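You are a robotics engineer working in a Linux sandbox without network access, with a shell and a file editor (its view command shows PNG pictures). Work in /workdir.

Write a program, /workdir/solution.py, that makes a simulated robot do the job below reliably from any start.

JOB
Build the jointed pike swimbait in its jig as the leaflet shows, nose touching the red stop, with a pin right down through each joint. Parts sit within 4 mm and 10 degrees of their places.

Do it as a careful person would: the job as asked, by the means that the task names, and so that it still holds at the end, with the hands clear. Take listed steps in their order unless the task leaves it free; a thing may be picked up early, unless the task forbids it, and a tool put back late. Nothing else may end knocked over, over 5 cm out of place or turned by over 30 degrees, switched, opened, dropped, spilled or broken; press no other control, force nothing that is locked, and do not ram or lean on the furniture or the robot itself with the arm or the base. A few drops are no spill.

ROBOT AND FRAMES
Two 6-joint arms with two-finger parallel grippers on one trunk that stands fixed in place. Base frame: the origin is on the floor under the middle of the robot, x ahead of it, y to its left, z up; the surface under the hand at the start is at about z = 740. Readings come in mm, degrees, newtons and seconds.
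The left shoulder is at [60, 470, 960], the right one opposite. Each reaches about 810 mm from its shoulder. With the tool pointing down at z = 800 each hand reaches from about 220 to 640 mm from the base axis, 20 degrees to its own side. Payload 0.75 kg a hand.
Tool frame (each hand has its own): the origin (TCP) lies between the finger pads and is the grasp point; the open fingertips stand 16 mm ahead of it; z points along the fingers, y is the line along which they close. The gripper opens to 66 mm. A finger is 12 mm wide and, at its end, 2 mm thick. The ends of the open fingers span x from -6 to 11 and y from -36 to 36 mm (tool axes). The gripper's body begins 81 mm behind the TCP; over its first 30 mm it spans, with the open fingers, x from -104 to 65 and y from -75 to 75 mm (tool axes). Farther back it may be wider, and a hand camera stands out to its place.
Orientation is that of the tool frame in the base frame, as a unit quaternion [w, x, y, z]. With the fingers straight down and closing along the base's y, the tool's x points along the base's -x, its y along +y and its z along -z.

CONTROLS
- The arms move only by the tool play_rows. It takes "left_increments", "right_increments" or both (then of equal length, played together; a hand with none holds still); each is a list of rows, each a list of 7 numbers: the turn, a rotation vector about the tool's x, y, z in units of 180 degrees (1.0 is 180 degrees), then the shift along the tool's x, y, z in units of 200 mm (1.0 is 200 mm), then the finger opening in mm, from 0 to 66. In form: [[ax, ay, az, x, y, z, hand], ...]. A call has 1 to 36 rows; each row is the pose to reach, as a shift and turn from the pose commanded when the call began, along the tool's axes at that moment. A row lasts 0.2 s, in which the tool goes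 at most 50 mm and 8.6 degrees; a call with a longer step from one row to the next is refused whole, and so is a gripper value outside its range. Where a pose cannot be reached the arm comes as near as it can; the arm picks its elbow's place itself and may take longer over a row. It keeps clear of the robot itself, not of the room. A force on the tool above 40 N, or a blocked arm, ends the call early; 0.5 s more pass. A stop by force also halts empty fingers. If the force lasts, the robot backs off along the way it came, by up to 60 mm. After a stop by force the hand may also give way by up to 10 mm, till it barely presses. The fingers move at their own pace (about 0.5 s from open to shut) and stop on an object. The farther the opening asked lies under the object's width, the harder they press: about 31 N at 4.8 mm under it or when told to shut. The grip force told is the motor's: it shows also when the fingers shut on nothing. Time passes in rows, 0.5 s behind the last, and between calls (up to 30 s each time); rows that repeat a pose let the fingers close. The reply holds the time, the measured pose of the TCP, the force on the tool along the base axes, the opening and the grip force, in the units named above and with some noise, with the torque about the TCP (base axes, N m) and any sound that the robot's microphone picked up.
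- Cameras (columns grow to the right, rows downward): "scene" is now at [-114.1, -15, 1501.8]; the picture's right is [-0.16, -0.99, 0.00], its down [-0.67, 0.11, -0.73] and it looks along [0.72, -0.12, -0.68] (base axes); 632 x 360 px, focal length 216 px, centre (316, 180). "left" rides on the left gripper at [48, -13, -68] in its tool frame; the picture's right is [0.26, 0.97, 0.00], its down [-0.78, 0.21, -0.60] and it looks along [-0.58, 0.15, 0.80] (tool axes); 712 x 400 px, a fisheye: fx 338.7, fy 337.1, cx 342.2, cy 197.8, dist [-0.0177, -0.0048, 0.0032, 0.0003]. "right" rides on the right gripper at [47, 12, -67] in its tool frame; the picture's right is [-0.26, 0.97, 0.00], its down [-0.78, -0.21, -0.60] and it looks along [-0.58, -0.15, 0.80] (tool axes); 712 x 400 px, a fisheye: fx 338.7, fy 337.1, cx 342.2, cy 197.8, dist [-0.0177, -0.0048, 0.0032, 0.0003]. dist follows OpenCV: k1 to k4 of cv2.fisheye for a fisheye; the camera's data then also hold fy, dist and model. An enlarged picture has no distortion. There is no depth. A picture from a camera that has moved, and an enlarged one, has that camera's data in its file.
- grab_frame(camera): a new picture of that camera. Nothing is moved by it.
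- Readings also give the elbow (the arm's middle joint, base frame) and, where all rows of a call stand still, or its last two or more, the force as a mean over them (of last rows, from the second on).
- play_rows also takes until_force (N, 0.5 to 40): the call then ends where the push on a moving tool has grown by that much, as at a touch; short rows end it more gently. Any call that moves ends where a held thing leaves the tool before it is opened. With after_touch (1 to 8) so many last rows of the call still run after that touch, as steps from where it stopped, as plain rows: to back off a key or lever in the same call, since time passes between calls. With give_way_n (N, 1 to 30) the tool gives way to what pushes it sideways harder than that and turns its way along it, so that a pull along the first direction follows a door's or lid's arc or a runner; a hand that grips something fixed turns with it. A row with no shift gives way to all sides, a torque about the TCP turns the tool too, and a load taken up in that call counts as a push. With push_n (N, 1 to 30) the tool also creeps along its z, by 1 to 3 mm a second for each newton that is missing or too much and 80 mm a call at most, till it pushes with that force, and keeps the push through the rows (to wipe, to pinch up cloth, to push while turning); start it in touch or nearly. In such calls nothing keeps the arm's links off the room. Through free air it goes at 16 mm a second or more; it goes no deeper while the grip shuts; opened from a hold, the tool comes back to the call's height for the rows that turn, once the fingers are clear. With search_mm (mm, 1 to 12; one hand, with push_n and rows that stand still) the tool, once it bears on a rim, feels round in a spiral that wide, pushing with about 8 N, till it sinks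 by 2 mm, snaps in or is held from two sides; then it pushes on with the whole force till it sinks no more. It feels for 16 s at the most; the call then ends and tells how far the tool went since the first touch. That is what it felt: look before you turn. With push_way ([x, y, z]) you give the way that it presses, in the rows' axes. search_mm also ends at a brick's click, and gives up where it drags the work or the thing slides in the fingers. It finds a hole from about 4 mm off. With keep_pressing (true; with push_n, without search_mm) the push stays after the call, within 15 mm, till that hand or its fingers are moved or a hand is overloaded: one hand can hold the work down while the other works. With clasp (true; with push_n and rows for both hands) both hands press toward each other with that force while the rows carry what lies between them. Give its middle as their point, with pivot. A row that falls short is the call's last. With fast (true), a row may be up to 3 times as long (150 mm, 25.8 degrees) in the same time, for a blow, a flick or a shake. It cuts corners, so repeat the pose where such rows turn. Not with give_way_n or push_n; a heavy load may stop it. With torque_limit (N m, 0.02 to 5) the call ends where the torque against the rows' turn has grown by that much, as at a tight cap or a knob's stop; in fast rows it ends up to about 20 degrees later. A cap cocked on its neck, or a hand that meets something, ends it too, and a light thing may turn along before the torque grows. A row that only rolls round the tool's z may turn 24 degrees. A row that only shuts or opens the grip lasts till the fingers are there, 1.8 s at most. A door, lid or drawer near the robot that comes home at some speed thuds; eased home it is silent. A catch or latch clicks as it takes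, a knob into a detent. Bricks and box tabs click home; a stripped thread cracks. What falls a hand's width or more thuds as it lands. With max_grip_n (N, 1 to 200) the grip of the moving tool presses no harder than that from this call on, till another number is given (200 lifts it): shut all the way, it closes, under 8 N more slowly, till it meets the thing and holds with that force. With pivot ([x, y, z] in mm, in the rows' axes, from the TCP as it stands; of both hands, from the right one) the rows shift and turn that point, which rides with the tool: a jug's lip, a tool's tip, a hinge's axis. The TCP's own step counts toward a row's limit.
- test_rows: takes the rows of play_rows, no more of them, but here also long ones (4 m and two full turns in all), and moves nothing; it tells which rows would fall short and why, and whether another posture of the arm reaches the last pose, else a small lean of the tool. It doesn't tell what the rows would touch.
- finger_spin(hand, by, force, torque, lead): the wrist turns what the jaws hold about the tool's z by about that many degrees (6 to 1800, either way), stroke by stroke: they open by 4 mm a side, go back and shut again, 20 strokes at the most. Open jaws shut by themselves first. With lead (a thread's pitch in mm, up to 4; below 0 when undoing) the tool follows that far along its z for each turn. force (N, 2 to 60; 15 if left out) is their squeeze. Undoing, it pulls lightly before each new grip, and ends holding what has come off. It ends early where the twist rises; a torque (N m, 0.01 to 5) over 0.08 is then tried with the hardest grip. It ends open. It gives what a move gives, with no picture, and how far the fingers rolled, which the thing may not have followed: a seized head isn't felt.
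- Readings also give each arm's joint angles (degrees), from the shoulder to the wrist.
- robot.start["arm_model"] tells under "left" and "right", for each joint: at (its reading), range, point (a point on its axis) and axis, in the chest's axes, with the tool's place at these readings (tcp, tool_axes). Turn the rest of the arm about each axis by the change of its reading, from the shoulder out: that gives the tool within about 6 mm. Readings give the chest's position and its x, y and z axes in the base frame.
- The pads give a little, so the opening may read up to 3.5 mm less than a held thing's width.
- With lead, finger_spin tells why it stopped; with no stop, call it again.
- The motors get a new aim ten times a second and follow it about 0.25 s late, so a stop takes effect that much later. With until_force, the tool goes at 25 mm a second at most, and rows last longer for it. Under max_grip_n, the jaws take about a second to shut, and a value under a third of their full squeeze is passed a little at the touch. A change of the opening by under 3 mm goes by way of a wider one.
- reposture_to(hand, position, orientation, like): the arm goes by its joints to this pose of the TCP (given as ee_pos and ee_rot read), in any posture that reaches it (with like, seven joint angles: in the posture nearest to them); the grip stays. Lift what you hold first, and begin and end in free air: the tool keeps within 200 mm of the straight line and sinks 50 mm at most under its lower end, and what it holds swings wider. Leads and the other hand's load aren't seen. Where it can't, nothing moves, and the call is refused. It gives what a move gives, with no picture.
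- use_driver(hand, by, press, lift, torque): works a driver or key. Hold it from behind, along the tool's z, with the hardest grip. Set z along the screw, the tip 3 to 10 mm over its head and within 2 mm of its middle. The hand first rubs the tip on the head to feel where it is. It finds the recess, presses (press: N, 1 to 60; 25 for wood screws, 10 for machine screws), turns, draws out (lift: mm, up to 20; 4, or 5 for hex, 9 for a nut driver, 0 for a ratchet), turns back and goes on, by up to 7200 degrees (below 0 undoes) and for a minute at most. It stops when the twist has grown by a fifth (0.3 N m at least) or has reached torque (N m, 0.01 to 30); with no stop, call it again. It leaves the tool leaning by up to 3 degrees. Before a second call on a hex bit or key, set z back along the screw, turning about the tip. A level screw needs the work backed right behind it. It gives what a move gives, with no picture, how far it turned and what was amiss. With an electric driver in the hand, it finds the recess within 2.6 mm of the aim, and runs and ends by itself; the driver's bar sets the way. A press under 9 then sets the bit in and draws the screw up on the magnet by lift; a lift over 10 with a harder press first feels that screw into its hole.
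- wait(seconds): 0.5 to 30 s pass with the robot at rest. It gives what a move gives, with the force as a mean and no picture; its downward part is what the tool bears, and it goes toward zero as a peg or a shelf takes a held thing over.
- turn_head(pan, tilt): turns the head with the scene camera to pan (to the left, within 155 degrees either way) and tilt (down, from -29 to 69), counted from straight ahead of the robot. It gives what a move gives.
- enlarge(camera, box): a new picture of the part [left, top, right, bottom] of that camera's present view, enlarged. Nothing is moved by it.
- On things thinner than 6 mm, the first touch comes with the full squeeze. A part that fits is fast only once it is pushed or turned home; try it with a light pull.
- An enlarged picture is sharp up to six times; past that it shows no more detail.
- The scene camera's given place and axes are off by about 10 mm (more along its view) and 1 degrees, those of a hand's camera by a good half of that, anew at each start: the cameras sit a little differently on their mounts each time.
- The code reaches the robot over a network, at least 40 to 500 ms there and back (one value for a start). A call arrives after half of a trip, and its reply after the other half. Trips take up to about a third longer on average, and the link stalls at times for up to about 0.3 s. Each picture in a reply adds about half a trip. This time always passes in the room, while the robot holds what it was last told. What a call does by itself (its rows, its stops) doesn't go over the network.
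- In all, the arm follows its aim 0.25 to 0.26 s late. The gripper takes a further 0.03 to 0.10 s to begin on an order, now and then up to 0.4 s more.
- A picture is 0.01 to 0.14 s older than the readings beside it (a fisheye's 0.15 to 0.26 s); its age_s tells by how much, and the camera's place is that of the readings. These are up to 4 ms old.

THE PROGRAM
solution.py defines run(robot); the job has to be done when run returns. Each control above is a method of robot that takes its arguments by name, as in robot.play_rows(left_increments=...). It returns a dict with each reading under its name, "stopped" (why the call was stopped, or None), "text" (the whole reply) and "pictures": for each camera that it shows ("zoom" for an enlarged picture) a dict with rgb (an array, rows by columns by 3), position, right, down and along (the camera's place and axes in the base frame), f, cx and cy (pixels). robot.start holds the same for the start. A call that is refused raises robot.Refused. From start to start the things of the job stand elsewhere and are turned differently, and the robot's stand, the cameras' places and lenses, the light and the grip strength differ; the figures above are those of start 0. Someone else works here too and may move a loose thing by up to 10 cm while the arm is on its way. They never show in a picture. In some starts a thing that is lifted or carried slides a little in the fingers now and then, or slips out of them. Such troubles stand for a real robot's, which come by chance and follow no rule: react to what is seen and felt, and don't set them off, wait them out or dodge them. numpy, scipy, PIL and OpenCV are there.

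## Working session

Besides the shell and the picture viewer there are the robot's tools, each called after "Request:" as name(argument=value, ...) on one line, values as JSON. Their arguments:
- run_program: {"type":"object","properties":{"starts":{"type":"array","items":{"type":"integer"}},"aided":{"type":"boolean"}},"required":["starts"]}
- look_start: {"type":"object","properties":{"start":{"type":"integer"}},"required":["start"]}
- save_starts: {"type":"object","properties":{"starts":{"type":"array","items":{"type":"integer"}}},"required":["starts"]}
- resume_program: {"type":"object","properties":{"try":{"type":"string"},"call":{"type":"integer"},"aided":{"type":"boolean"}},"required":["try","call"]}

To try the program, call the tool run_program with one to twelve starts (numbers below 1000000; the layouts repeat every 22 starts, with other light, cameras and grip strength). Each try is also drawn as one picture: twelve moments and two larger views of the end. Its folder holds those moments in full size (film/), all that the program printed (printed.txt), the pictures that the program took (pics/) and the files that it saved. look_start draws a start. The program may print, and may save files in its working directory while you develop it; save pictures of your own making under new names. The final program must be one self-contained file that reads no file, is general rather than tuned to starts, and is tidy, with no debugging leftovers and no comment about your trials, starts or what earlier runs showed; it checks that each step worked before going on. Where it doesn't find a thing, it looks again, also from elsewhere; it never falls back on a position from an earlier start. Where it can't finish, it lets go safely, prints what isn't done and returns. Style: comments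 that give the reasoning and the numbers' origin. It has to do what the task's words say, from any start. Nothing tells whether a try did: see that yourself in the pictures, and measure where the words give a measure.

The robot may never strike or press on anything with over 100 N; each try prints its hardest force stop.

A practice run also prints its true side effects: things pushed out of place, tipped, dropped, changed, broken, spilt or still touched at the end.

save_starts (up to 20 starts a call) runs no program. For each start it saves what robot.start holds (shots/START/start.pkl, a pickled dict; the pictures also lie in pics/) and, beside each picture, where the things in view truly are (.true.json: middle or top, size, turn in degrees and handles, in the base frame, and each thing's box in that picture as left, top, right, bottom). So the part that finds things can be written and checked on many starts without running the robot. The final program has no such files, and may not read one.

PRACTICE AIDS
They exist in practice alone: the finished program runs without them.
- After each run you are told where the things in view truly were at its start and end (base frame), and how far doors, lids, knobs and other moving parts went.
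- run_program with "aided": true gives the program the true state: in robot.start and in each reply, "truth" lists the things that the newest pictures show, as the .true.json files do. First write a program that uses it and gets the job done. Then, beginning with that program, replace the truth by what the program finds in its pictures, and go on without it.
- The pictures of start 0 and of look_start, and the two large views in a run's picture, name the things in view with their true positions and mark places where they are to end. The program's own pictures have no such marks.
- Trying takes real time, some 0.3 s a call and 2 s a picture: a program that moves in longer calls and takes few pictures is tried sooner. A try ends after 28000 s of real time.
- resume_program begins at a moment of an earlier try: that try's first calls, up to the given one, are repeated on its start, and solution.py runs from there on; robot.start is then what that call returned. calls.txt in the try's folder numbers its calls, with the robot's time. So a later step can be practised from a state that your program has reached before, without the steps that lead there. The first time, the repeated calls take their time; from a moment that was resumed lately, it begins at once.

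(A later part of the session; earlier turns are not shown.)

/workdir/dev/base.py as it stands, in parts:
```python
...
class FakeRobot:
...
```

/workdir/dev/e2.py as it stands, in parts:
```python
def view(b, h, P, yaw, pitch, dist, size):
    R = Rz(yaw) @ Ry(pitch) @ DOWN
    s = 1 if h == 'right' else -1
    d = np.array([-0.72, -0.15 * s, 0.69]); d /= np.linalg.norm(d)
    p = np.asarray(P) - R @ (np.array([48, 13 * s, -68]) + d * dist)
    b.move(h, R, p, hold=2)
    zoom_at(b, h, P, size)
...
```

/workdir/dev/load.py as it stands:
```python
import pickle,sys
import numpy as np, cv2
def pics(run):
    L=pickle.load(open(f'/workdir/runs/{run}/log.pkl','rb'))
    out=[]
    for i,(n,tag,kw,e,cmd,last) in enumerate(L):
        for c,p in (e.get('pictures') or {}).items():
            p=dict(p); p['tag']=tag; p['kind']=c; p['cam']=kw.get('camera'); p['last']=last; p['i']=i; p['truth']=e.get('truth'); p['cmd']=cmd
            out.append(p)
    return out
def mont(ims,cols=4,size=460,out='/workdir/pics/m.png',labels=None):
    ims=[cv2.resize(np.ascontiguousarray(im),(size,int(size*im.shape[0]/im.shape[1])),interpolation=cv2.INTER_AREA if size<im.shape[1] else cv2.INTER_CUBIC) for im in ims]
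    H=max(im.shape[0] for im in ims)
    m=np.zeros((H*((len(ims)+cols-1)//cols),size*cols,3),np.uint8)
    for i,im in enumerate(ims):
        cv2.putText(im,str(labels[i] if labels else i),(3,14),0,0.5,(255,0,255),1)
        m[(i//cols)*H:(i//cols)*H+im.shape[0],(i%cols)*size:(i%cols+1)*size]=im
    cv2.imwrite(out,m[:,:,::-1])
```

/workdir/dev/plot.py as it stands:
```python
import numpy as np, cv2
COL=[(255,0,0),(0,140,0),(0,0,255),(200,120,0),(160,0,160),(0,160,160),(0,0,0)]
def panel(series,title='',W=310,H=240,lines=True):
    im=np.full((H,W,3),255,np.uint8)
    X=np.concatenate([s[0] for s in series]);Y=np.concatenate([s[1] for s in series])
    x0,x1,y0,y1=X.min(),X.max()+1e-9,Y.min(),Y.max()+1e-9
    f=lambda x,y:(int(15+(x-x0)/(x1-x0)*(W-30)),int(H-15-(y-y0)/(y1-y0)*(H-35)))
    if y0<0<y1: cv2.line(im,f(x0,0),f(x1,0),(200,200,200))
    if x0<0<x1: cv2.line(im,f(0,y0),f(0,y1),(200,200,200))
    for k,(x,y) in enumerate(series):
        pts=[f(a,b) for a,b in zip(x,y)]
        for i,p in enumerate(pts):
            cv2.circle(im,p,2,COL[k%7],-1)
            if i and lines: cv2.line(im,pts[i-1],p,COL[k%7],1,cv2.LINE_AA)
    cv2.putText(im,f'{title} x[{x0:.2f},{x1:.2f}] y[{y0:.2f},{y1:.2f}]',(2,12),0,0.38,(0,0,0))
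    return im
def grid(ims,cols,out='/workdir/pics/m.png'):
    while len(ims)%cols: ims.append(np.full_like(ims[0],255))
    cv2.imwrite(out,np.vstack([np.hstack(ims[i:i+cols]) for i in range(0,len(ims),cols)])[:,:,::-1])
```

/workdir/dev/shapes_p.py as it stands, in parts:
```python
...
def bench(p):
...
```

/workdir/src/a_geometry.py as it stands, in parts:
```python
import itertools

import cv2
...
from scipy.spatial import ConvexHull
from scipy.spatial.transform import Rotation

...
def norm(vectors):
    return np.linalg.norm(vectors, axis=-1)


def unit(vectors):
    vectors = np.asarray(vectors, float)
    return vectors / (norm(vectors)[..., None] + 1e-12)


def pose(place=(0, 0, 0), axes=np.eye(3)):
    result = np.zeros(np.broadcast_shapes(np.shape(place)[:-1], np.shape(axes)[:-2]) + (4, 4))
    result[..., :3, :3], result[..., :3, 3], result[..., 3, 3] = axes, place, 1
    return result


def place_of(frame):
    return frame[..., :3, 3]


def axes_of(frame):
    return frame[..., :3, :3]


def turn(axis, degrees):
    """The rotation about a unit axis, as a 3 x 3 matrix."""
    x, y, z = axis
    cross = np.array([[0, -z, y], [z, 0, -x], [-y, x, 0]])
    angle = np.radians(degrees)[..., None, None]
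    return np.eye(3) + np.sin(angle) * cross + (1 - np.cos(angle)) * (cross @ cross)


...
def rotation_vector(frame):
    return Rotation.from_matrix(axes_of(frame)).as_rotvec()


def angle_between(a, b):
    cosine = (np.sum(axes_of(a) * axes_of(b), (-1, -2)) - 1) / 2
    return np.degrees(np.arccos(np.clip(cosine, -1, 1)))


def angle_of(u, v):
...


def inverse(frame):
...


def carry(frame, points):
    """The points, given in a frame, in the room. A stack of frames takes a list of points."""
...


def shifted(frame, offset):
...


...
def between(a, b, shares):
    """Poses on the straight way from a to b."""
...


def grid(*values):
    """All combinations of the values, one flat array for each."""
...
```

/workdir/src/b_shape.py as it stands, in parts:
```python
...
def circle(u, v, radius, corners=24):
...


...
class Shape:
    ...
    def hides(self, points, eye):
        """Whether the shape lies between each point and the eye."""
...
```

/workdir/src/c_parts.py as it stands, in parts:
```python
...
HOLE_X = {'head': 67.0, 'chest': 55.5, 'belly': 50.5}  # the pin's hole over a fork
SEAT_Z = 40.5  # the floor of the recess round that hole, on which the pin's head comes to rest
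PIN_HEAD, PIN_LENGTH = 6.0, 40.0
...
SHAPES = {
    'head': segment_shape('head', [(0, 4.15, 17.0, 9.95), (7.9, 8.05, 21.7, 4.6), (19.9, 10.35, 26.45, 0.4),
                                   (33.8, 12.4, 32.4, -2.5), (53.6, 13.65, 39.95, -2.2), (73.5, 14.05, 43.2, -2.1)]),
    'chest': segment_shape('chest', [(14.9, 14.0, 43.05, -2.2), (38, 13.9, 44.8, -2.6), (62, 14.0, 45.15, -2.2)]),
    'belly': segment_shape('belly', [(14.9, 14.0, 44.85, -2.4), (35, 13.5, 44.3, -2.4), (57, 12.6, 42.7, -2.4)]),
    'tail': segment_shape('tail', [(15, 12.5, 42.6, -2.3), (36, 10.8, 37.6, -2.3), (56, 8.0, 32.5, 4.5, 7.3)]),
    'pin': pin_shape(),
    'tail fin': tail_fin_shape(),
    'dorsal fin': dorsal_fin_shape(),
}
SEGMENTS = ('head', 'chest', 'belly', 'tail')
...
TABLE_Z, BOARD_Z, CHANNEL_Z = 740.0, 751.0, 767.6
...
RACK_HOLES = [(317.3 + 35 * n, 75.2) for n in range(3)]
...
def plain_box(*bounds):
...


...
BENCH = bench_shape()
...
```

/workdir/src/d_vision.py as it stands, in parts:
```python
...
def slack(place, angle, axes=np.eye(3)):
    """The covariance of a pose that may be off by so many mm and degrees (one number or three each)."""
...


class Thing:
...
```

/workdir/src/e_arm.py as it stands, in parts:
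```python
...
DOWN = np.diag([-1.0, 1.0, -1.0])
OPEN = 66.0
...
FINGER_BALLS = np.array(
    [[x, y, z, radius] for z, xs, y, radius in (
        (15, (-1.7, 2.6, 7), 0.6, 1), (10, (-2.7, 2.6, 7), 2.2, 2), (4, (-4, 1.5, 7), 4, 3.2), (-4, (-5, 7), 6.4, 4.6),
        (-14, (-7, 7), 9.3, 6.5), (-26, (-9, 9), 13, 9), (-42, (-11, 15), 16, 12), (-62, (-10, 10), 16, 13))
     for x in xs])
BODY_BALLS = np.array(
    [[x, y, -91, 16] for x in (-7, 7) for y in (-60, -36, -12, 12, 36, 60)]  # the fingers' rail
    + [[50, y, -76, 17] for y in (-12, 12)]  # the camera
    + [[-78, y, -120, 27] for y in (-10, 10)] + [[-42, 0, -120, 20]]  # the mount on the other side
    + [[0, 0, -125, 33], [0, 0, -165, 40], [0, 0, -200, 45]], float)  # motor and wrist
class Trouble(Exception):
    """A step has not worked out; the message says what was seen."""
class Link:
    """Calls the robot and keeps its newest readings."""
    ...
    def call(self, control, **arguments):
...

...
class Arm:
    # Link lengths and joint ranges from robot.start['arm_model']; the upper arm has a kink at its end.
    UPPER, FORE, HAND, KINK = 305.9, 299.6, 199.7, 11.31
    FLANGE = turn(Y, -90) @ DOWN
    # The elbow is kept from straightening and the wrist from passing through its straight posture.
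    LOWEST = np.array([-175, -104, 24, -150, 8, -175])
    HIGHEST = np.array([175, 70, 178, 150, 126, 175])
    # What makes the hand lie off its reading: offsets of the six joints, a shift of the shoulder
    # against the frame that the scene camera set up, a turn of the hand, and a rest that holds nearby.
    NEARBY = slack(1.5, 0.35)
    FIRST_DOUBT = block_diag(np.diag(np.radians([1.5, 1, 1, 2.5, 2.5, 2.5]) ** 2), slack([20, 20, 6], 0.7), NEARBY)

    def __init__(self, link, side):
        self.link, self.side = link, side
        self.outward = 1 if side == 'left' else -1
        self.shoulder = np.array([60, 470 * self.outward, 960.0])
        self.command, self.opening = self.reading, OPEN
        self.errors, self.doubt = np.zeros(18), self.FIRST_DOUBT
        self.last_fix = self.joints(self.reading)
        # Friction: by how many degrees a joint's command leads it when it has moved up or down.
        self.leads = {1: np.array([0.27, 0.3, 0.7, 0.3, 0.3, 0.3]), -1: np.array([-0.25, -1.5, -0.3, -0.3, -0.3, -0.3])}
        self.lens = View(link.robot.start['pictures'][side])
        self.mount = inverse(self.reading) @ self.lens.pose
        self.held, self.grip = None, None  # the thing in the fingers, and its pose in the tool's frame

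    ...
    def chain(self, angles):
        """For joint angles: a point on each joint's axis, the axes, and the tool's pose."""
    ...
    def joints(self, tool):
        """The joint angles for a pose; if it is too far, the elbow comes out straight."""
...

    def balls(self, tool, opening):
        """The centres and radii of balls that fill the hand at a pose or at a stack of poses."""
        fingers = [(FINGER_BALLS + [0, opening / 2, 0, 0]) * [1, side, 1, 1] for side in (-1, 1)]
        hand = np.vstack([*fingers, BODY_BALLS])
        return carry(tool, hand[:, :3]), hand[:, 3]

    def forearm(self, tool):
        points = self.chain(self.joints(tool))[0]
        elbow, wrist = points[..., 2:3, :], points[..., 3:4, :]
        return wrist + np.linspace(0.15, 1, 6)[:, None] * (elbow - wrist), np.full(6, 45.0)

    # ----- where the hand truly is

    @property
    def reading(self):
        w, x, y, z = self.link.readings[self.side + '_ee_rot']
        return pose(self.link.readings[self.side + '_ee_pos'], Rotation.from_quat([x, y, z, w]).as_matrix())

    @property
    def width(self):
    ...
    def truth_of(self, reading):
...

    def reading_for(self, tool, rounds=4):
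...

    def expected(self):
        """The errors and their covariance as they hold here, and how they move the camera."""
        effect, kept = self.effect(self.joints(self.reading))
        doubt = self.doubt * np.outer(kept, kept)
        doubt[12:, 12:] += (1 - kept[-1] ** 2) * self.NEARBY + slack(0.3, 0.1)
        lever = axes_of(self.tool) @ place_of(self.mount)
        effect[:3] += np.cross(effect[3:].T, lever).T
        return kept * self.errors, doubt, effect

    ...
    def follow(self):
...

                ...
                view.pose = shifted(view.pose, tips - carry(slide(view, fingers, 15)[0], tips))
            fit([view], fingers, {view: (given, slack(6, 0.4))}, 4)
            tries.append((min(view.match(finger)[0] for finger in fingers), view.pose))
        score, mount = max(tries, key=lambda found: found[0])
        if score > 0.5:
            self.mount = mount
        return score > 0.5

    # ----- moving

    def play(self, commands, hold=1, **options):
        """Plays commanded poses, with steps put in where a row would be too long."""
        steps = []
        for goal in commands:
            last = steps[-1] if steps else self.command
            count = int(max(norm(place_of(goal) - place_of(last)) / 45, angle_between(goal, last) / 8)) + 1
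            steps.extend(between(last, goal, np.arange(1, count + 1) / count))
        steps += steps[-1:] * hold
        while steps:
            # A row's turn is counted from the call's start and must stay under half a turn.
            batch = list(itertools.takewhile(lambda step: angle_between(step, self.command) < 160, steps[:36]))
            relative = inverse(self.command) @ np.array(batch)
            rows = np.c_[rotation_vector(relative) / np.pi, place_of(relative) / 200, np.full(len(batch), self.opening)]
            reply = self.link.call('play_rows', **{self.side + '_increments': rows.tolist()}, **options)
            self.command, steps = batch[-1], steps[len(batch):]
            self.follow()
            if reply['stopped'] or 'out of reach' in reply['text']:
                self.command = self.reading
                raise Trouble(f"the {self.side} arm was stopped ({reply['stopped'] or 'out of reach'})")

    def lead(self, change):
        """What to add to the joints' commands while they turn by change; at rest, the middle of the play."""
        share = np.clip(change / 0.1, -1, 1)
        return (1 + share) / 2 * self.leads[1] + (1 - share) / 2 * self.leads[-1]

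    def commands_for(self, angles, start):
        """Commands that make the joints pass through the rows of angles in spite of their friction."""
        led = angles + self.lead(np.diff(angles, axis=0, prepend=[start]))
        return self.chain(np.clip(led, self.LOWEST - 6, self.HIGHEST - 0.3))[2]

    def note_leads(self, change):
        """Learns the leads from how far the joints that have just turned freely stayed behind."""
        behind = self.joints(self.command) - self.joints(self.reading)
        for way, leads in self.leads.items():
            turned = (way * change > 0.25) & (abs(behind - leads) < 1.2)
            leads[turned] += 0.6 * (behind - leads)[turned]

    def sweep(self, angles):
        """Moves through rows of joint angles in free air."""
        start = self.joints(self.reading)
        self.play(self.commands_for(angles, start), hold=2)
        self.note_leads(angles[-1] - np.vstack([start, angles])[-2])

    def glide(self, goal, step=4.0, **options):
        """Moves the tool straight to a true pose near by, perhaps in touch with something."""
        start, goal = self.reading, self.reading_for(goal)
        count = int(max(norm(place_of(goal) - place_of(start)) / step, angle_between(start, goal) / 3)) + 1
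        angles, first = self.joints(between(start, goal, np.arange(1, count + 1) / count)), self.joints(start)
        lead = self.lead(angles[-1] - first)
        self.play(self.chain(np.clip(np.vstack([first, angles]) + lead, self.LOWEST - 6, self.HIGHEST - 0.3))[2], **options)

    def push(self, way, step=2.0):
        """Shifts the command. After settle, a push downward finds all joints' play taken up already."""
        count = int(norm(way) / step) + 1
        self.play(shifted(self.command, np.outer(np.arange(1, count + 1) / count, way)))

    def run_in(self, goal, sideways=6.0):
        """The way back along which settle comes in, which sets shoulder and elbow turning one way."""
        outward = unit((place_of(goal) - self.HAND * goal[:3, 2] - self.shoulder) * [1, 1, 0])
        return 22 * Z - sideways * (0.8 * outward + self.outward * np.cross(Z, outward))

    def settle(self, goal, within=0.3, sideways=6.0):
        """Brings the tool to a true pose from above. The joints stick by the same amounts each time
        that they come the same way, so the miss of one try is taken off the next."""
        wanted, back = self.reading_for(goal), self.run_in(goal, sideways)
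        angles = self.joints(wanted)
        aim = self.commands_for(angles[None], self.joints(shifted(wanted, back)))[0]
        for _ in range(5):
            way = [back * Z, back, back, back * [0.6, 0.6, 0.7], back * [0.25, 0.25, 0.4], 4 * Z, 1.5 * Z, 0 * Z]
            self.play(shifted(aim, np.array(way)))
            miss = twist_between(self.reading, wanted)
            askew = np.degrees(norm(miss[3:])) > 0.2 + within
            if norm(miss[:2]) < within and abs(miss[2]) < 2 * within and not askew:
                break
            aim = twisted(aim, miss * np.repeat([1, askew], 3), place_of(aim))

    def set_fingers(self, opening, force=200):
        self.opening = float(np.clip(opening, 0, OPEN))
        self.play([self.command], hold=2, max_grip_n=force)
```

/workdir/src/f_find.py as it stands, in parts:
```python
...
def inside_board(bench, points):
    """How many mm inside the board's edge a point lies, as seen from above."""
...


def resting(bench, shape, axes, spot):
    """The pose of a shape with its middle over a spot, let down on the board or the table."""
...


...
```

```bash
cd /workdir && python3 - <<'E'
s=open('src/e_arm.py').read()
a=s.index('    # ----- moving')
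s=s[:a]+'''    # ----- moving

    def play(self, commands, hold=0, **options):
        """Plays commanded poses, with steps put in where a row would be too long."""
        steps = []
        for goal in commands:
            last = steps[-1] if steps else self.command
            count = int(max(norm(place_of(goal) - place_of(last)) / 48, angle_between(goal, last) / 8.4)) + 1
            steps.extend(between(last, goal, np.arange(1, count + 1) / count))
        steps += steps[-1:] * hold
        for change in np.diff(self.joints(np.array([self.command, *steps])), axis=0):
            self.taken = np.clip(self.taken + change, -self.PLAY, self.PLAY)
        while steps:
            # A row's turn is counted from the call's start and must stay under half a turn.
            batch = list(itertools.takewhile(lambda step: angle_between(step, self.command) < 160, steps[:36]))
            relative = inverse(self.command) @ np.array(batch)
            rows = np.c_[rotation_vector(relative) / np.pi, place_of(relative) / 200, np.full(len(batch), self.opening)]
            reply = self.link.call('play_rows', **{self.side + '_increments': rows.tolist()}, **options)
            self.command, steps = batch[-1], steps[len(batch):]
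            self.follow()
            if reply['stopped'] or 'out of reach' in reply['text']:
                self.command = self.reading
                raise Trouble(f"the {self.side} arm was stopped ({reply['stopped'] or 'out of reach'})")

    def play_joints(self, angles, **options):
        self.play(self.chain(np.clip(angles, self.LOWEST - 6, self.HIGHEST - 0.3))[2], **options)

    def sweep(self, angles):
        """Moves through rows of joint angles in free air, each command ahead by the sag and the play."""
        change = np.diff(angles, axis=0, prepend=[self.joints(self.reading)])
        self.play_joints(angles + self.SAG + self.PLAY * np.clip(change / 0.1, -1, 1), hold=1)

    def turn_joints(self, changes, **options):
        """Turns the joints on from where they are. One that has to turn back first crosses its play."""
        angles = self.joints(self.reading)
        # A command that is farther ahead than friction explains is pressing on something: ease that off.
        ahead = np.clip(self.joints(self.command) - angles, self.SAG - self.PLAY - 0.5, self.SAG + self.PLAY + 0.5)
        crossing = np.where(abs(changes[-1]) > self.PLAY / 6, np.sign(changes[-1]) * self.PLAY - self.taken, 0)
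        self.play_joints(angles + ahead + crossing + changes, **options)

    def glide(self, goal, step=8.0, **options):
        """Moves the tool straight to a true pose near by."""
        start, goal = self.reading, self.reading_for(goal)
        count = int(max(norm(place_of(goal) - place_of(start)) / step, angle_between(start, goal) / 4)) + 1
        angles = self.joints(between(start, goal, np.arange(1, count + 1) / count))
        self.turn_joints(angles - self.joints(start), **options)

    def nudge(self, shift, point):
        """Shifts a point of the tool by a few mm, with the least turning of the joints that stick most."""
        points, axes, tool = self.chain(self.joints(self.reading))
        levers = np.radians(np.cross(axes, carry(tool, point) - points))
        ease = levers * np.array([1, 0.4, 1, 0.5, 1, 0.1])[:, None]
        self.turn_joints((ease @ np.linalg.solve(levers.T @ ease, shift))[None])

    def settle(self, goal, point=(2.5, 0, 11), within=1.0, height=1.5, tries=8):
        """Brings a point of the tool to its place. Each move ends some tenths of a mm off by chance,
        but a joint at rest stays put: so it corrects by a part of the miss till one try is good."""
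        for _ in range(tries):
            miss = carry(goal, point) - carry(self.tool, point)
            if norm(miss) > 6 or angle_between(goal, self.tool) > 2:
                self.glide(goal)
            elif norm(miss[:2]) > within or abs(miss[2]) > height:
                self.nudge(miss * np.where(abs(miss) > 1.5, 0.8, 0.5), point)
            else:
                return True
        return False

    def push(self, way, step=2.0, **options):
        """Shifts the command, so that the tool presses with about 1 N for each mm that it can't follow."""
        count = int(norm(way) / step) + 1
        self.play(shifted(self.command, np.outer(np.arange(1, count + 1) / count, way)), **options)

    def set_fingers(self, opening, force=200):
        self.opening = float(np.clip(opening, 0, OPEN))
        self.play([self.command], hold=1, max_grip_n=force)
'''
a=s.index("        # Friction: by how many degrees"); b=s.index("        self.lens =")
s=s[:a]+"        self.taken = np.zeros(6)  # where each joint's command stands within its play\n"+s[b:]
s=s.replace("""    # What makes the hand lie off""","""    # Friction: a joint's command leads it by SAG + PLAY degrees when it rises and by SAG - PLAY when it falls.
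    SAG, PLAY = np.array([0, -0.65, 0.35, 0, -0.3, 0]), np.array([0.27, 0.65, 0.2, 0.15, 0.1, 0.15])
    # What makes the hand lie off""")
s=s.replace("""        doubt[12:, 12:] += (1 - kept[-1] ** 2) * self.NEARBY + slack(0.3, 0.1)
""","""        doubt[12:, 12:] += (1 - kept[-1] ** 2) * self.NEARBY + slack(0.3, 0.1)
        doubt[6:8, 6:8] += 0.3 ** 2 * np.eye(2)  # the board is loose and may creep
""")
open('src/e_arm.py','w').write(s)
E
cat > src/g_plan.py <<'E'


# ---------------------------------------------------------------------------------------------
# Planning: what is in the way, which grasps serve, and where a camera gets a clear view.
# ---------------------------------------------------------------------------------------------


class Room:
    """What is believed to be where."""

    def __init__(self, bench, arms):
        self.bench, self.arms, self.parts = bench, arms, {}
        # The leaflet stands at least 25 mm behind the board and leans back; the robot has a base plate.
        self.scenery = [Thing(plain_box(-200, 450, 0, 60, 0, 300), bench.pose @ pose([0, 186, -28], turn(X, -18))),
                        Thing(plain_box(-300, 185, -650, 650, 700, 840), np.eye(4))]

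    @property
    def things(self):
        return [self.bench, *self.parts.values()]

    def gaps(self, centres, radii, ignore=()):
        """The least gap between some balls and the room, counted up to 30 mm, for stacks of balls."""
        radii = np.broadcast_to(radii, centres.shape[:-1])
        gaps = np.minimum(centres[..., 2] - TABLE_Z - radii, 30)
        for thing in self.things + self.scenery:
            if thing not in ignore:
                local = carry(inverse(thing.pose), centres)
                near = np.maximum(thing.shape.low - local, local - thing.shape.high).max(-1) - radii < gaps
                gaps[near] = np.minimum(gaps[near], thing.shape.distance(local[near]) - radii[near])
        return gaps.min(-1)

    def other_than(self, arm):
        return next(other for other in self.arms if other is not arm)

    def gaps_to_other(self, arm, tools):
        """The least gap between the arm, at each of some poses, and the other arm where it is."""
        other = self.other_than(arm)
        (mine, my_radii), (its, its_radii) = arm.balls(tools, OPEN, True), other.balls(other.tool, other.width, True)
        gaps = cdist(mine.reshape(-1, 3), its) - its_radii
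        return (gaps.min(1).reshape(mine.shape[:-1]) - my_radii).min(-1)

    def route(self, arm, goal):
        """Rows of joint angles to a pose: straight in the joints, lifted over what is in the way."""
        start, end = arm.joints(arm.reading), arm.joints(arm.reading_for(goal))
        drawn_in = [0, -25, 25, 0, 0, 0]  # the shoulder back and the elbow bent
        shares = np.linspace(0, 1, 61)
        hump = np.minimum(1, 1.5 * np.sin(np.pi * shares))
        for lift, draw in sorted(itertools.product((0, 25, 50, 80, 120), (0, 0.3, 0.6, 1)), key=lambda way: way[0] + 90 * way[1]):
            readings = shifted(arm.chain(start + np.outer(shares, end - start) + draw * np.outer(hump, drawn_in))[2],
                               lift * np.outer(hump, Z))
            angles, tools = arm.joints(readings), arm.truth_of(readings)
            gaps = self.gaps(*arm.balls(tools, arm.width, True), [arm.held])
            gaps = np.minimum(gaps, self.gaps_to_other(arm, tools) - 10)
            if arm.held:
                gaps = np.minimum(gaps, self.gaps(carry(tools @ arm.grip, arm.held.shape.surface[::6]), 1, [arm.held]))
            # Under way the arm trails its command, so it needs more room than at either end.
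            needed = np.minimum(22, np.minimum(gaps[0] + 60 * shares, gaps[-1] + 60 * shares[::-1]) - 2)
            limit = min(0, *arm.freedom(angles[[0, -1]])) - 0.1
            if np.all(gaps > needed) and arm.freedom(angles).min() > limit and abs(np.diff(angles, axis=0)).max() < 15:
                rows = np.maximum(norm(np.diff(place_of(tools), axis=0)) / 44, angle_between(tools[1:], tools[:-1]) / 7.6)
                rows = np.r_[0, np.cumsum(rows + 1e-6)]
                # Half a row at the start, and a half and a quarter at the end, ease the arm in and out.
                steps = np.r_[0.5, np.ones(int(rows[-1])), 0.5, 0.25]
                at = np.cumsum(steps) * rows[-1] / steps.sum()
                return np.transpose([np.interp(at, rows, column) for column in angles.T])
        return None

    def strain(self, arm, tools):
        """A cost for being near the ends of the joints' ranges; infinite out of reach."""
        freedom = arm.freedom(arm.joints(arm.reading_for(tools, 2)))
        return np.where(freedom > 1.5, 12 / np.maximum(freedom, 1.5), np.inf)

    def viewpoints(self, arm, points, across=None):
        """Poses from which the hand's camera sees some points, best first; across another view, if given."""
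        heading, tilt, roll, upward, distance = grid(range(0, 360, 15), (0, 20, 40, 55), (0, 60, -60, 120, -120, 180),
                                                     (0, 18, 32), (150, 190, 240))
        axes = turn(Z, heading) @ turn(Y, -tilt) @ DOWN @ turn(Z, roll)
        sights = (axes @ axes_of(arm.mount) @ turn(X, upward))[..., 2]
        eyes = points.mean(0) - sights * distance[:, None]
        tools = pose(eyes - axes @ place_of(arm.mount), axes)
        travel = abs(arm.joints(tools) - arm.joints(arm.reading)).max(-1)
        cost = self.strain(arm, tools) + distance / 40 + travel / 60 + ((angle_of(sights, -Z) - 55) / 20) ** 2
        if across is not None:
            cost += 10 * (unit(sights * [1, 1, 0]) @ unit(across * [1, 1, 0])) ** 2
        other = self.other_than(arm)
        blockers, radii = other.balls(other.tool, other.width, True)
        for index in np.argsort(cost)[:min(400, np.isfinite(cost).sum())]:
            tool, eye = tools[index], eyes[index]
            if self.gaps(*arm.balls(tool, OPEN, True)) < 15 or self.gaps_to_other(arm, tool) < 35:
                continue
            lines = points[:, None] + np.linspace(0.05, 1, 40)[:, None] * (eye - points[:, None])
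            covers = [*arm.fingers(tool), *(thing for thing in self.things if thing.distance(points).min() > 6)]
            if (cdist(lines.reshape(-1, 3), blockers) > radii).all() and not any(c.hides(points, eye).any() for c in covers):
                yield tool


class Grasps:
    """Ways to hold a part: poses of the tool in the part's frame, each with the width held."""

    def __init__(self, *families):
        """A family is (point of the part, its depth along the fingers, closing axis, width, pitches)."""
        poses, widths, points = [], [], []
        for point, depth, closing, width, pitches in families:
            for side in (1, -1):
                axes = turn(closing, np.array(pitches)) @ np.array([-X, closing, np.cross(-X, closing)]).T
                axes = axes * [side, side, 1]
                poses.extend(pose(point - axes @ [2.5, 0, depth], axes))
                widths += [width] * len(pitches)
                points += [point] * len(pitches)
        self.poses, self.widths, self.points = np.array(poses), np.array(widths), np.array(points, float)


def segment_grasps(flank_x, flank_width, back_x, back_height):
    """Across the flanks where they are widest, or across back and underside, near the centre of mass."""
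    all_round = range(0, 360, 10)
    return Grasps(([flank_x, 0, 22], 11, Y, flank_width, all_round),
                  ([back_x, 0, back_height / 2], 12, Z, back_height, all_round))


GRASPS = {
    'head': segment_grasps(47, 26.3, 55, 40.3),
    'chest': segment_grasps(33, 27.8, 33, 44.4),
    'belly': segment_grasps(30, 27.2, 30, 44.4),
    'tail': segment_grasps(27, 23.0, 24, 40.5),
    'pin': Grasps(([0, 0, -PIN_HEAD / 2], 12.5, Y, 7.2, range(-60, -20, 5))),
    'tail fin': Grasps(*((point, 11, Y, 3.7, range(-65, 70, 5)) for point in ([22, 0, 2], [32, 0, 5], [42, 0, 11]))),
    'dorsal fin': Grasps(([4, 0, 10], 12, Y, 3.5, range(-65, 70, 5))),
}


class Station:
    """A place at which a part is taken or left: the part's poses there, any of which will do.
    At a pick-up the fingers may also come askew, since the part turns as they close."""

    def __init__(self, poses, askew=((0, 0),), rise=50.0):
        self.poses, self.askew, self.rise = np.reshape(poses, (-1, 4, 4)), np.array(askew, float), rise

    def rate(self, room, arm, part, grasps):
        """For each grasp the cost of its best tool pose here, and that pose."""
        lean, twist = self.askew.T
        tips = pose([2.5, 0, 11])
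        skew = tips @ pose(axes=turn(X, lean) @ turn(Z, twist)) @ inverse(tips)
        tools = (self.poses[None, :, None] @ grasps.poses[:, None, None] @ skew).reshape(len(grasps.poses), -1, 4, 4)
        tilt = angle_of(tools[..., :3, 2], -Z)
        cost = (tilt / 35) ** 2 + np.tile(norm(self.askew) / 5 + (norm(self.askew) / 12) ** 2, len(self.poses))
        cost[(tilt > 66) | (abs(tools[..., 2, 1]) > 0.45)] = np.inf
        for height in (0, self.rise):
            usable = np.isfinite(cost)
            cost[usable] += room.strain(arm, shifted(tools[usable], height * Z)) / 2
        # Only each grasp's best few poses are worth the test for room.
        cost[cost > np.sort(cost, 1)[:, :12][:, -1:]] = np.inf
        for width in np.unique(grasps.widths):
            usable = np.isfinite(cost) & (grasps.widths == width)[:, None]
            if usable.any():
                way_in = shifted(tools[usable][:, None], np.outer([0, 0.25, 0.5, 1], self.rise * Z))
                centres, radii = arm.balls(way_in, wide_enough(width))
                # The fingers come down beside the part, but the hand's body has to clear the part too.
                body = carry(inverse(self.poses[0]), centres[..., -len(BODY_BALLS):, :])
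                gap = np.minimum(room.gaps(centres, radii, [part]), (part.shape.distance(body) - BODY_BALLS[:, 3]).min(-1)).min(-1)
                cost[usable] += np.where(gap > 0, 8 / (1 + np.maximum(gap, 0)), np.inf)
        best = cost.argmin(1)
        return cost[np.arange(len(cost)), best], tools[np.arange(len(cost)), best]


def wide_enough(width):
    return min(OPEN, width + 16)


def relay_stations(room, part, kind):
    """Free spots at which a part can be put down to be taken anew, by the other hand or another way."""
    shape, spots = part.shape, [[352, y, 0] for y in range(-180, 360, 60)]
    spots += [carry(room.bench.pose, [x, y, 0]) for x in (-160, -90, 400) for y in (-20, 50)]
    spots = np.array(spots, float)
    spots = spots[abs(inside_board(room.bench, spots)) > 45]
    tops = spots * [1, 1, 0] + (BOARD_Z + 45) * Z
    spots = spots[room.gaps(tops[:, None] + 45 * np.c_[circle(0, 0, 1, 8), np.zeros(8)], 15, [part]) > 8]
    rests = [RESTS['upright'], RESTS['end']] if kind in SEGMENTS else []
    return [Station(resting(room.bench, shape, turn(Z, yaw) @ rest, spot))
            for spot in spots for rest in rests for yaw in range(0, 360, 30)]


Carry = collections.namedtuple('Carry', 'arm grasp width take leave station')


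def next_carry(room, part, kind, start, goal, banned=()):
    """The first carry of the cheapest way from one station to another, over up to three relays."""
    grasps = GRASPS[kind]
    for stations in (lambda: [start, goal], lambda: [start, goal, *relay_stations(room, part, kind)]):
        stations = stations()
        rated = [[station.rate(room, arm, part, grasps) for station in stations] for arm in room.arms]
        costs = np.array([[cost for cost, _ in row] for row in rated])  # by arm, station and grasp
        for arm, grasp in banned:
            costs[room.arms.index(arm), 0, grasp] = np.inf
        to_go = np.where(np.arange(len(stations)) == 1, 0, np.inf)
        for _ in range(3):
            onward = (costs + to_go[:, None]).min(1)
            to_go[2:] = 20 + (costs[:, 2:] + onward[:, None]).min((0, 2))
        total = costs[:, :1] + costs + to_go[:, None]
        arm, station, grasp = np.unravel_index(total.argmin(), total.shape)
        if total.min() < (25 if len(stations) == 2 and kind in SEGMENTS else np.inf):
            return Carry(room.arms[arm], grasp, grasps.widths[grasp], rated[arm][0][1][grasp],
                         rated[arm][station][1][grasp], stations[station])
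    raise Trouble(f'no hand can bring the {kind} to its place')
E
python3 - <<'E'
s=open('/workdir/src/e_arm.py').read()
a=s.index("    def balls(self"); b=s.index("    # ----- where the hand truly is")
s=s[:a]+'''    def balls(self, tool, opening, forearm=False):
        """The centres and radii of balls that fill the hand at a pose or at a stack of poses."""
        fingers = [(FINGER_BALLS + [0, opening / 2, 0, 0]) * [1, side, 1, 1] for side in (-1, 1)]
        hand = np.vstack([*fingers, BODY_BALLS])
        centres, radii = carry(tool, hand[:, :3]), hand[:, 3]
        if forearm:
            elbow, wrist = np.split(self.chain(self.joints(tool))[0][..., 2:4, :], 2, -2)
            centres = np.concatenate([centres, wrist + np.linspace(0.15, 1, 6)[:, None] * (elbow - wrist)], -2)
            radii = np.r_[radii, np.full(6, 45)]
        return centres, radii

'''+s[b:]
open('/workdir/src/e_arm.py','w').write(s)
s=open('/workdir/src/a_geometry.py').read()
s=s.replace("import itertools\n","import collections\nimport itertools\n").replace("from scipy.spatial.transform","from scipy.spatial.distance import cdist\nfrom scipy.spatial.transform")
open('/workdir/src/a_geometry.py','w').write(s)
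E
cat > dev/t2.py <<'E'
exec(open('/workdir/dev/base.py').read())
PLACE={'head':0,'chest':61.7,'belly':111.9,'tail':157.1}
def world(s):
    link=Link(FakeRobot(s)); arms=[Arm(link,'left'),Arm(link,'right')]
    sh={4:50,14:50,8:-50}.get(s,0); b=Thing(BENCH,pose([485,175.5+sh,CHANNEL_Z],turn(Z,-90))); room=Room(b,arms)
    th={}
    for c in ['scene','left','right']:
        for t in json.load(open(f'/workdir/shots/{s}/pics/000_{c}.true.json'))['things']: th[t['name']]=t
    for k,t in th.items():
        if k.startswith('pike'):
            n=k.split()[1]; ax=turn(Z,t['yaw'])@(turn(X,90) if t['tilt']>60 else np.eye(3))
            room.parts[n]=Thing(SHAPES[n],pose(np.array(t['centre'])-ax@SHAPES[n].centre,ax))
    for i,h in enumerate(RACK_HOLES): room.parts[f'pin {i+1}']=Thing(SHAPES['pin'],b.pose@pose([*h,23.5]))
    room.parts['tail fin']=Thing(SHAPES['tail fin'],b.pose@pose([77,114,4.5])); room.parts['dorsal fin']=Thing(SHAPES['dorsal fin'],b.pose@pose([197.5,115,7]))
    return room
def desc(room,c,part):
    G=part.pose@GRASPS[kind].poses[c.grasp]
    return '%s t%.0f>%.0f sk%.0f f%.0f/%.0f'%(c.arm.side[0],angle_of(c.take[:3,2],-Z),angle_of(c.leave[:3,2],-Z),angle_of(G[:3,1],c.take[:3,1]) if kind!='pin' else 0,c.arm.freedom(c.arm.joints(c.take)),c.arm.freedom(c.arm.joints(c.leave)))
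ASK=list(itertools.product((0,-8,8,-16,16,-24,24),(0,-12,12,-24,24)))
if __name__=='__main__':
  for s in map(int,sys.argv[1:]):
    room=world(s); B=room.bench.pose; t0=time.time(); out=[]
    for name in ['head','chest','pin 1','belly','pin 2','tail','pin 3','tail fin','dorsal fin']:
        kind='pin' if name.startswith('pin') else name; part=room.parts[name]; o=name+':'
        spins=pose(axes=turn(Z,np.arange(0,360,10)))
        if kind in SEGMENTS: final=B@pose([PLACE[name],0,0]); goal=Station(final@pose([6 if name=='head' else 17,0,0]))
        elif kind=='pin': seg=SEGMENTS[int(name[-1])-1]; final=B@pose([PLACE[seg]+HOLE_X[seg],0,SEAT_Z+PIN_HEAD]); goal=Station(shifted(final,6*Z)@spins)
        else: final=B@pose([157.1+47.1,0,21.6] if name=='tail fin' else [157.1+28.3,0,40]); goal=Station(shifted(final,2*Z))
        for n in range(5):
            start=Station(part.pose@spins) if kind=='pin' else Station(part.pose,ASK)
            try: c=next_carry(room,part,kind,start,goal)
            except Trouble as e: o+=' FAIL'; break
            o+=' ['+desc(room,c,part)+']'
            if c.station is goal: break
            part.pose=c.station.poses[0]
        part.pose=final; out.append(o)
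    print(s,'%.0fs'%(time.time()-t0),' '.join(out),flush=True)
E
export OMP_NUM_THREADS=1; timeout 500 python3 dev/t2.py 0 2 4 6 8 > /tmp/a 2>&1 & timeout 500 python3 dev/t2.py 1 9 10 18 5 > /tmp/b 2>&1; wait; cat /tmp/a /tmp/b
```

```text
0 1s head: [l t0>0 sk0 f30/20] chest: [l t10>10 sk0 f29/16] pin 1: [r t40>40 sk0 f23/7] belly: [r t30>30 sk0 f20/12] pin 2: [r t30>30 sk0 f24/9] tail: [l t30>30 sk0 f18/10] pin 3: [r t25>25 sk0 f29/18] tail fin: [l t36>35 sk8 f6/5] dorsal fin: [r t38>35 sk16 f6/21]
2 5s head: [l t10>10 sk0 f14/14] chest: [l t0>0 sk0 f10/9] pin 1: [r t40>40 sk0 f23/7] belly: [l t20>20 sk0 f14/13] pin 2: [r t30>30 sk0 f24/9] tail: [l t40>50 sk0 f23/33] [l t60>30 sk0 f29/10] pin 3: [r t25>25 sk0 f29/18] tail fin: [l t36>35 sk8 f6/5] dorsal fin: [r t38>35 sk16 f6/21]
4 1s head: [l t0>0 sk0 f25/26] chest: [l t0>0 sk0 f13/19] pin 1: [l t55>55 sk0 f2/31] belly: [l t10>10 sk0 f22/16] pin 2: [r t40>40 sk0 f24/7] tail: [l t10>10 sk0 f28/8] pin 3: [r t30>30 sk0 f27/11] tail fin: [l t26>25 sk8 f9/10] dorsal fin: [l t38>35 sk16 f6/24]
6 4s head: [l t50>40 sk0 f31/36] [l t50>40 sk0 f30/28] chest: [l t10>10 sk0 f29/16] pin 1: [r t40>40 sk0 f23/7] belly: [r t30>30 sk0 f23/12] pin 2: [r t30>30 sk0 f24/9] tail: [l t30>30 sk0 f9/10] pin 3: [r t25>25 sk0 f29/18] tail fin: [l t36>35 sk8 f6/5] dorsal fin: [r t38>35 sk16 f6/21]
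8 5s head: [l t10>10 sk0 f26/18] chest: [l t20>20 sk0 f28/13] pin 1: [r t30>30 sk0 f25/12] belly: [r t10>10 sk0 f12/10] pin 2: [r t25>25 sk0 f26/14] tail: [l t30>30 sk0 f11/20] [r t10>10 sk0 f26/18] pin 3: [r t25>25 sk0 f31/26] tail fin: [r t47>45 sk16 f3/29] dorsal fin: [r t31>30 sk8 f6/26]
1 1s head: [l t0>0 sk0 f39/20] chest: [l t10>10 sk0 f21/16] pin 1: [r t40>40 sk0 f23/7] belly: [r t30>30 sk0 f36/12] pin 2: [r t30>30 sk0 f24/9] tail: [l t30>30 sk0 f24/10] pin 3: [r t25>25 sk0 f29/18] tail fin: [l t36>35 sk8 f6/5] dorsal fin: [r t38>35 sk16 f6/21]
9 8s head: [r t40>50 sk0 f8/20] [l t40>50 sk0 f30/26] chest: [l t10>10 sk0 f14/16] pin 1: [r t40>40 sk0 f23/7] belly: [r t10>10 sk0 f19/20] [l t20>20 sk0 f22/13] pin 2: [r t30>30 sk0 f24/9] tail: [l t31>30 sk8 f7/10] pin 3: [r t25>25 sk0 f29/18] tail fin: [l t36>35 sk8 f6/5] dorsal fin: [r t38>35 sk16 f6/21]
10 4s head: [l t0>0 sk0 f26/20] chest: [l t40>50 sk0 f18/34] [l t50>40 sk0 f30/24] pin 1: [r t40>40 sk0 f23/7] belly: [r t30>30 sk0 f28/12] pin 2: [r t30>30 sk0 f24/9] tail: [l t30>30 sk0 f28/10] pin 3: [r t25>25 sk0 f29/18] tail fin: [l t36>35 sk8 f6/5] dorsal fin: [r t38>35 sk16 f6/21]
18 8s head: [l t40>50 sk0 f19/31] [l t40>50 sk0 f28/26] chest: [l t10>10 sk0 f23/16] pin 1: [r t40>40 sk0 f23/7] belly: [l t40>50 sk0 f29/32] [l t60>30 sk0 f28/17] pin 2: [r t30>30 sk0 f24/9] tail: [l t30>30 sk0 f22/10] pin 3: [r t25>25 sk0 f29/18] tail fin: [l t36>35 sk8 f6/5] dorsal fin: [r t38>35 sk16 f6/21]
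5 1s head: [l t0>0 sk0 f27/20] chest: [l t10>10 sk0 f7/16] pin 1: [r t40>40 sk0 f23/7] belly: [r t21>20 sk8 f6/6] pin 2: [r t30>30 sk0 f24/9] tail: [l t30>30 sk0 f36/10] pin 3: [r t25>25 sk0 f29/18] tail fin: [l t36>35 sk8 f6/5] dorsal fin: [r t38>35 sk16 f6/21]
```

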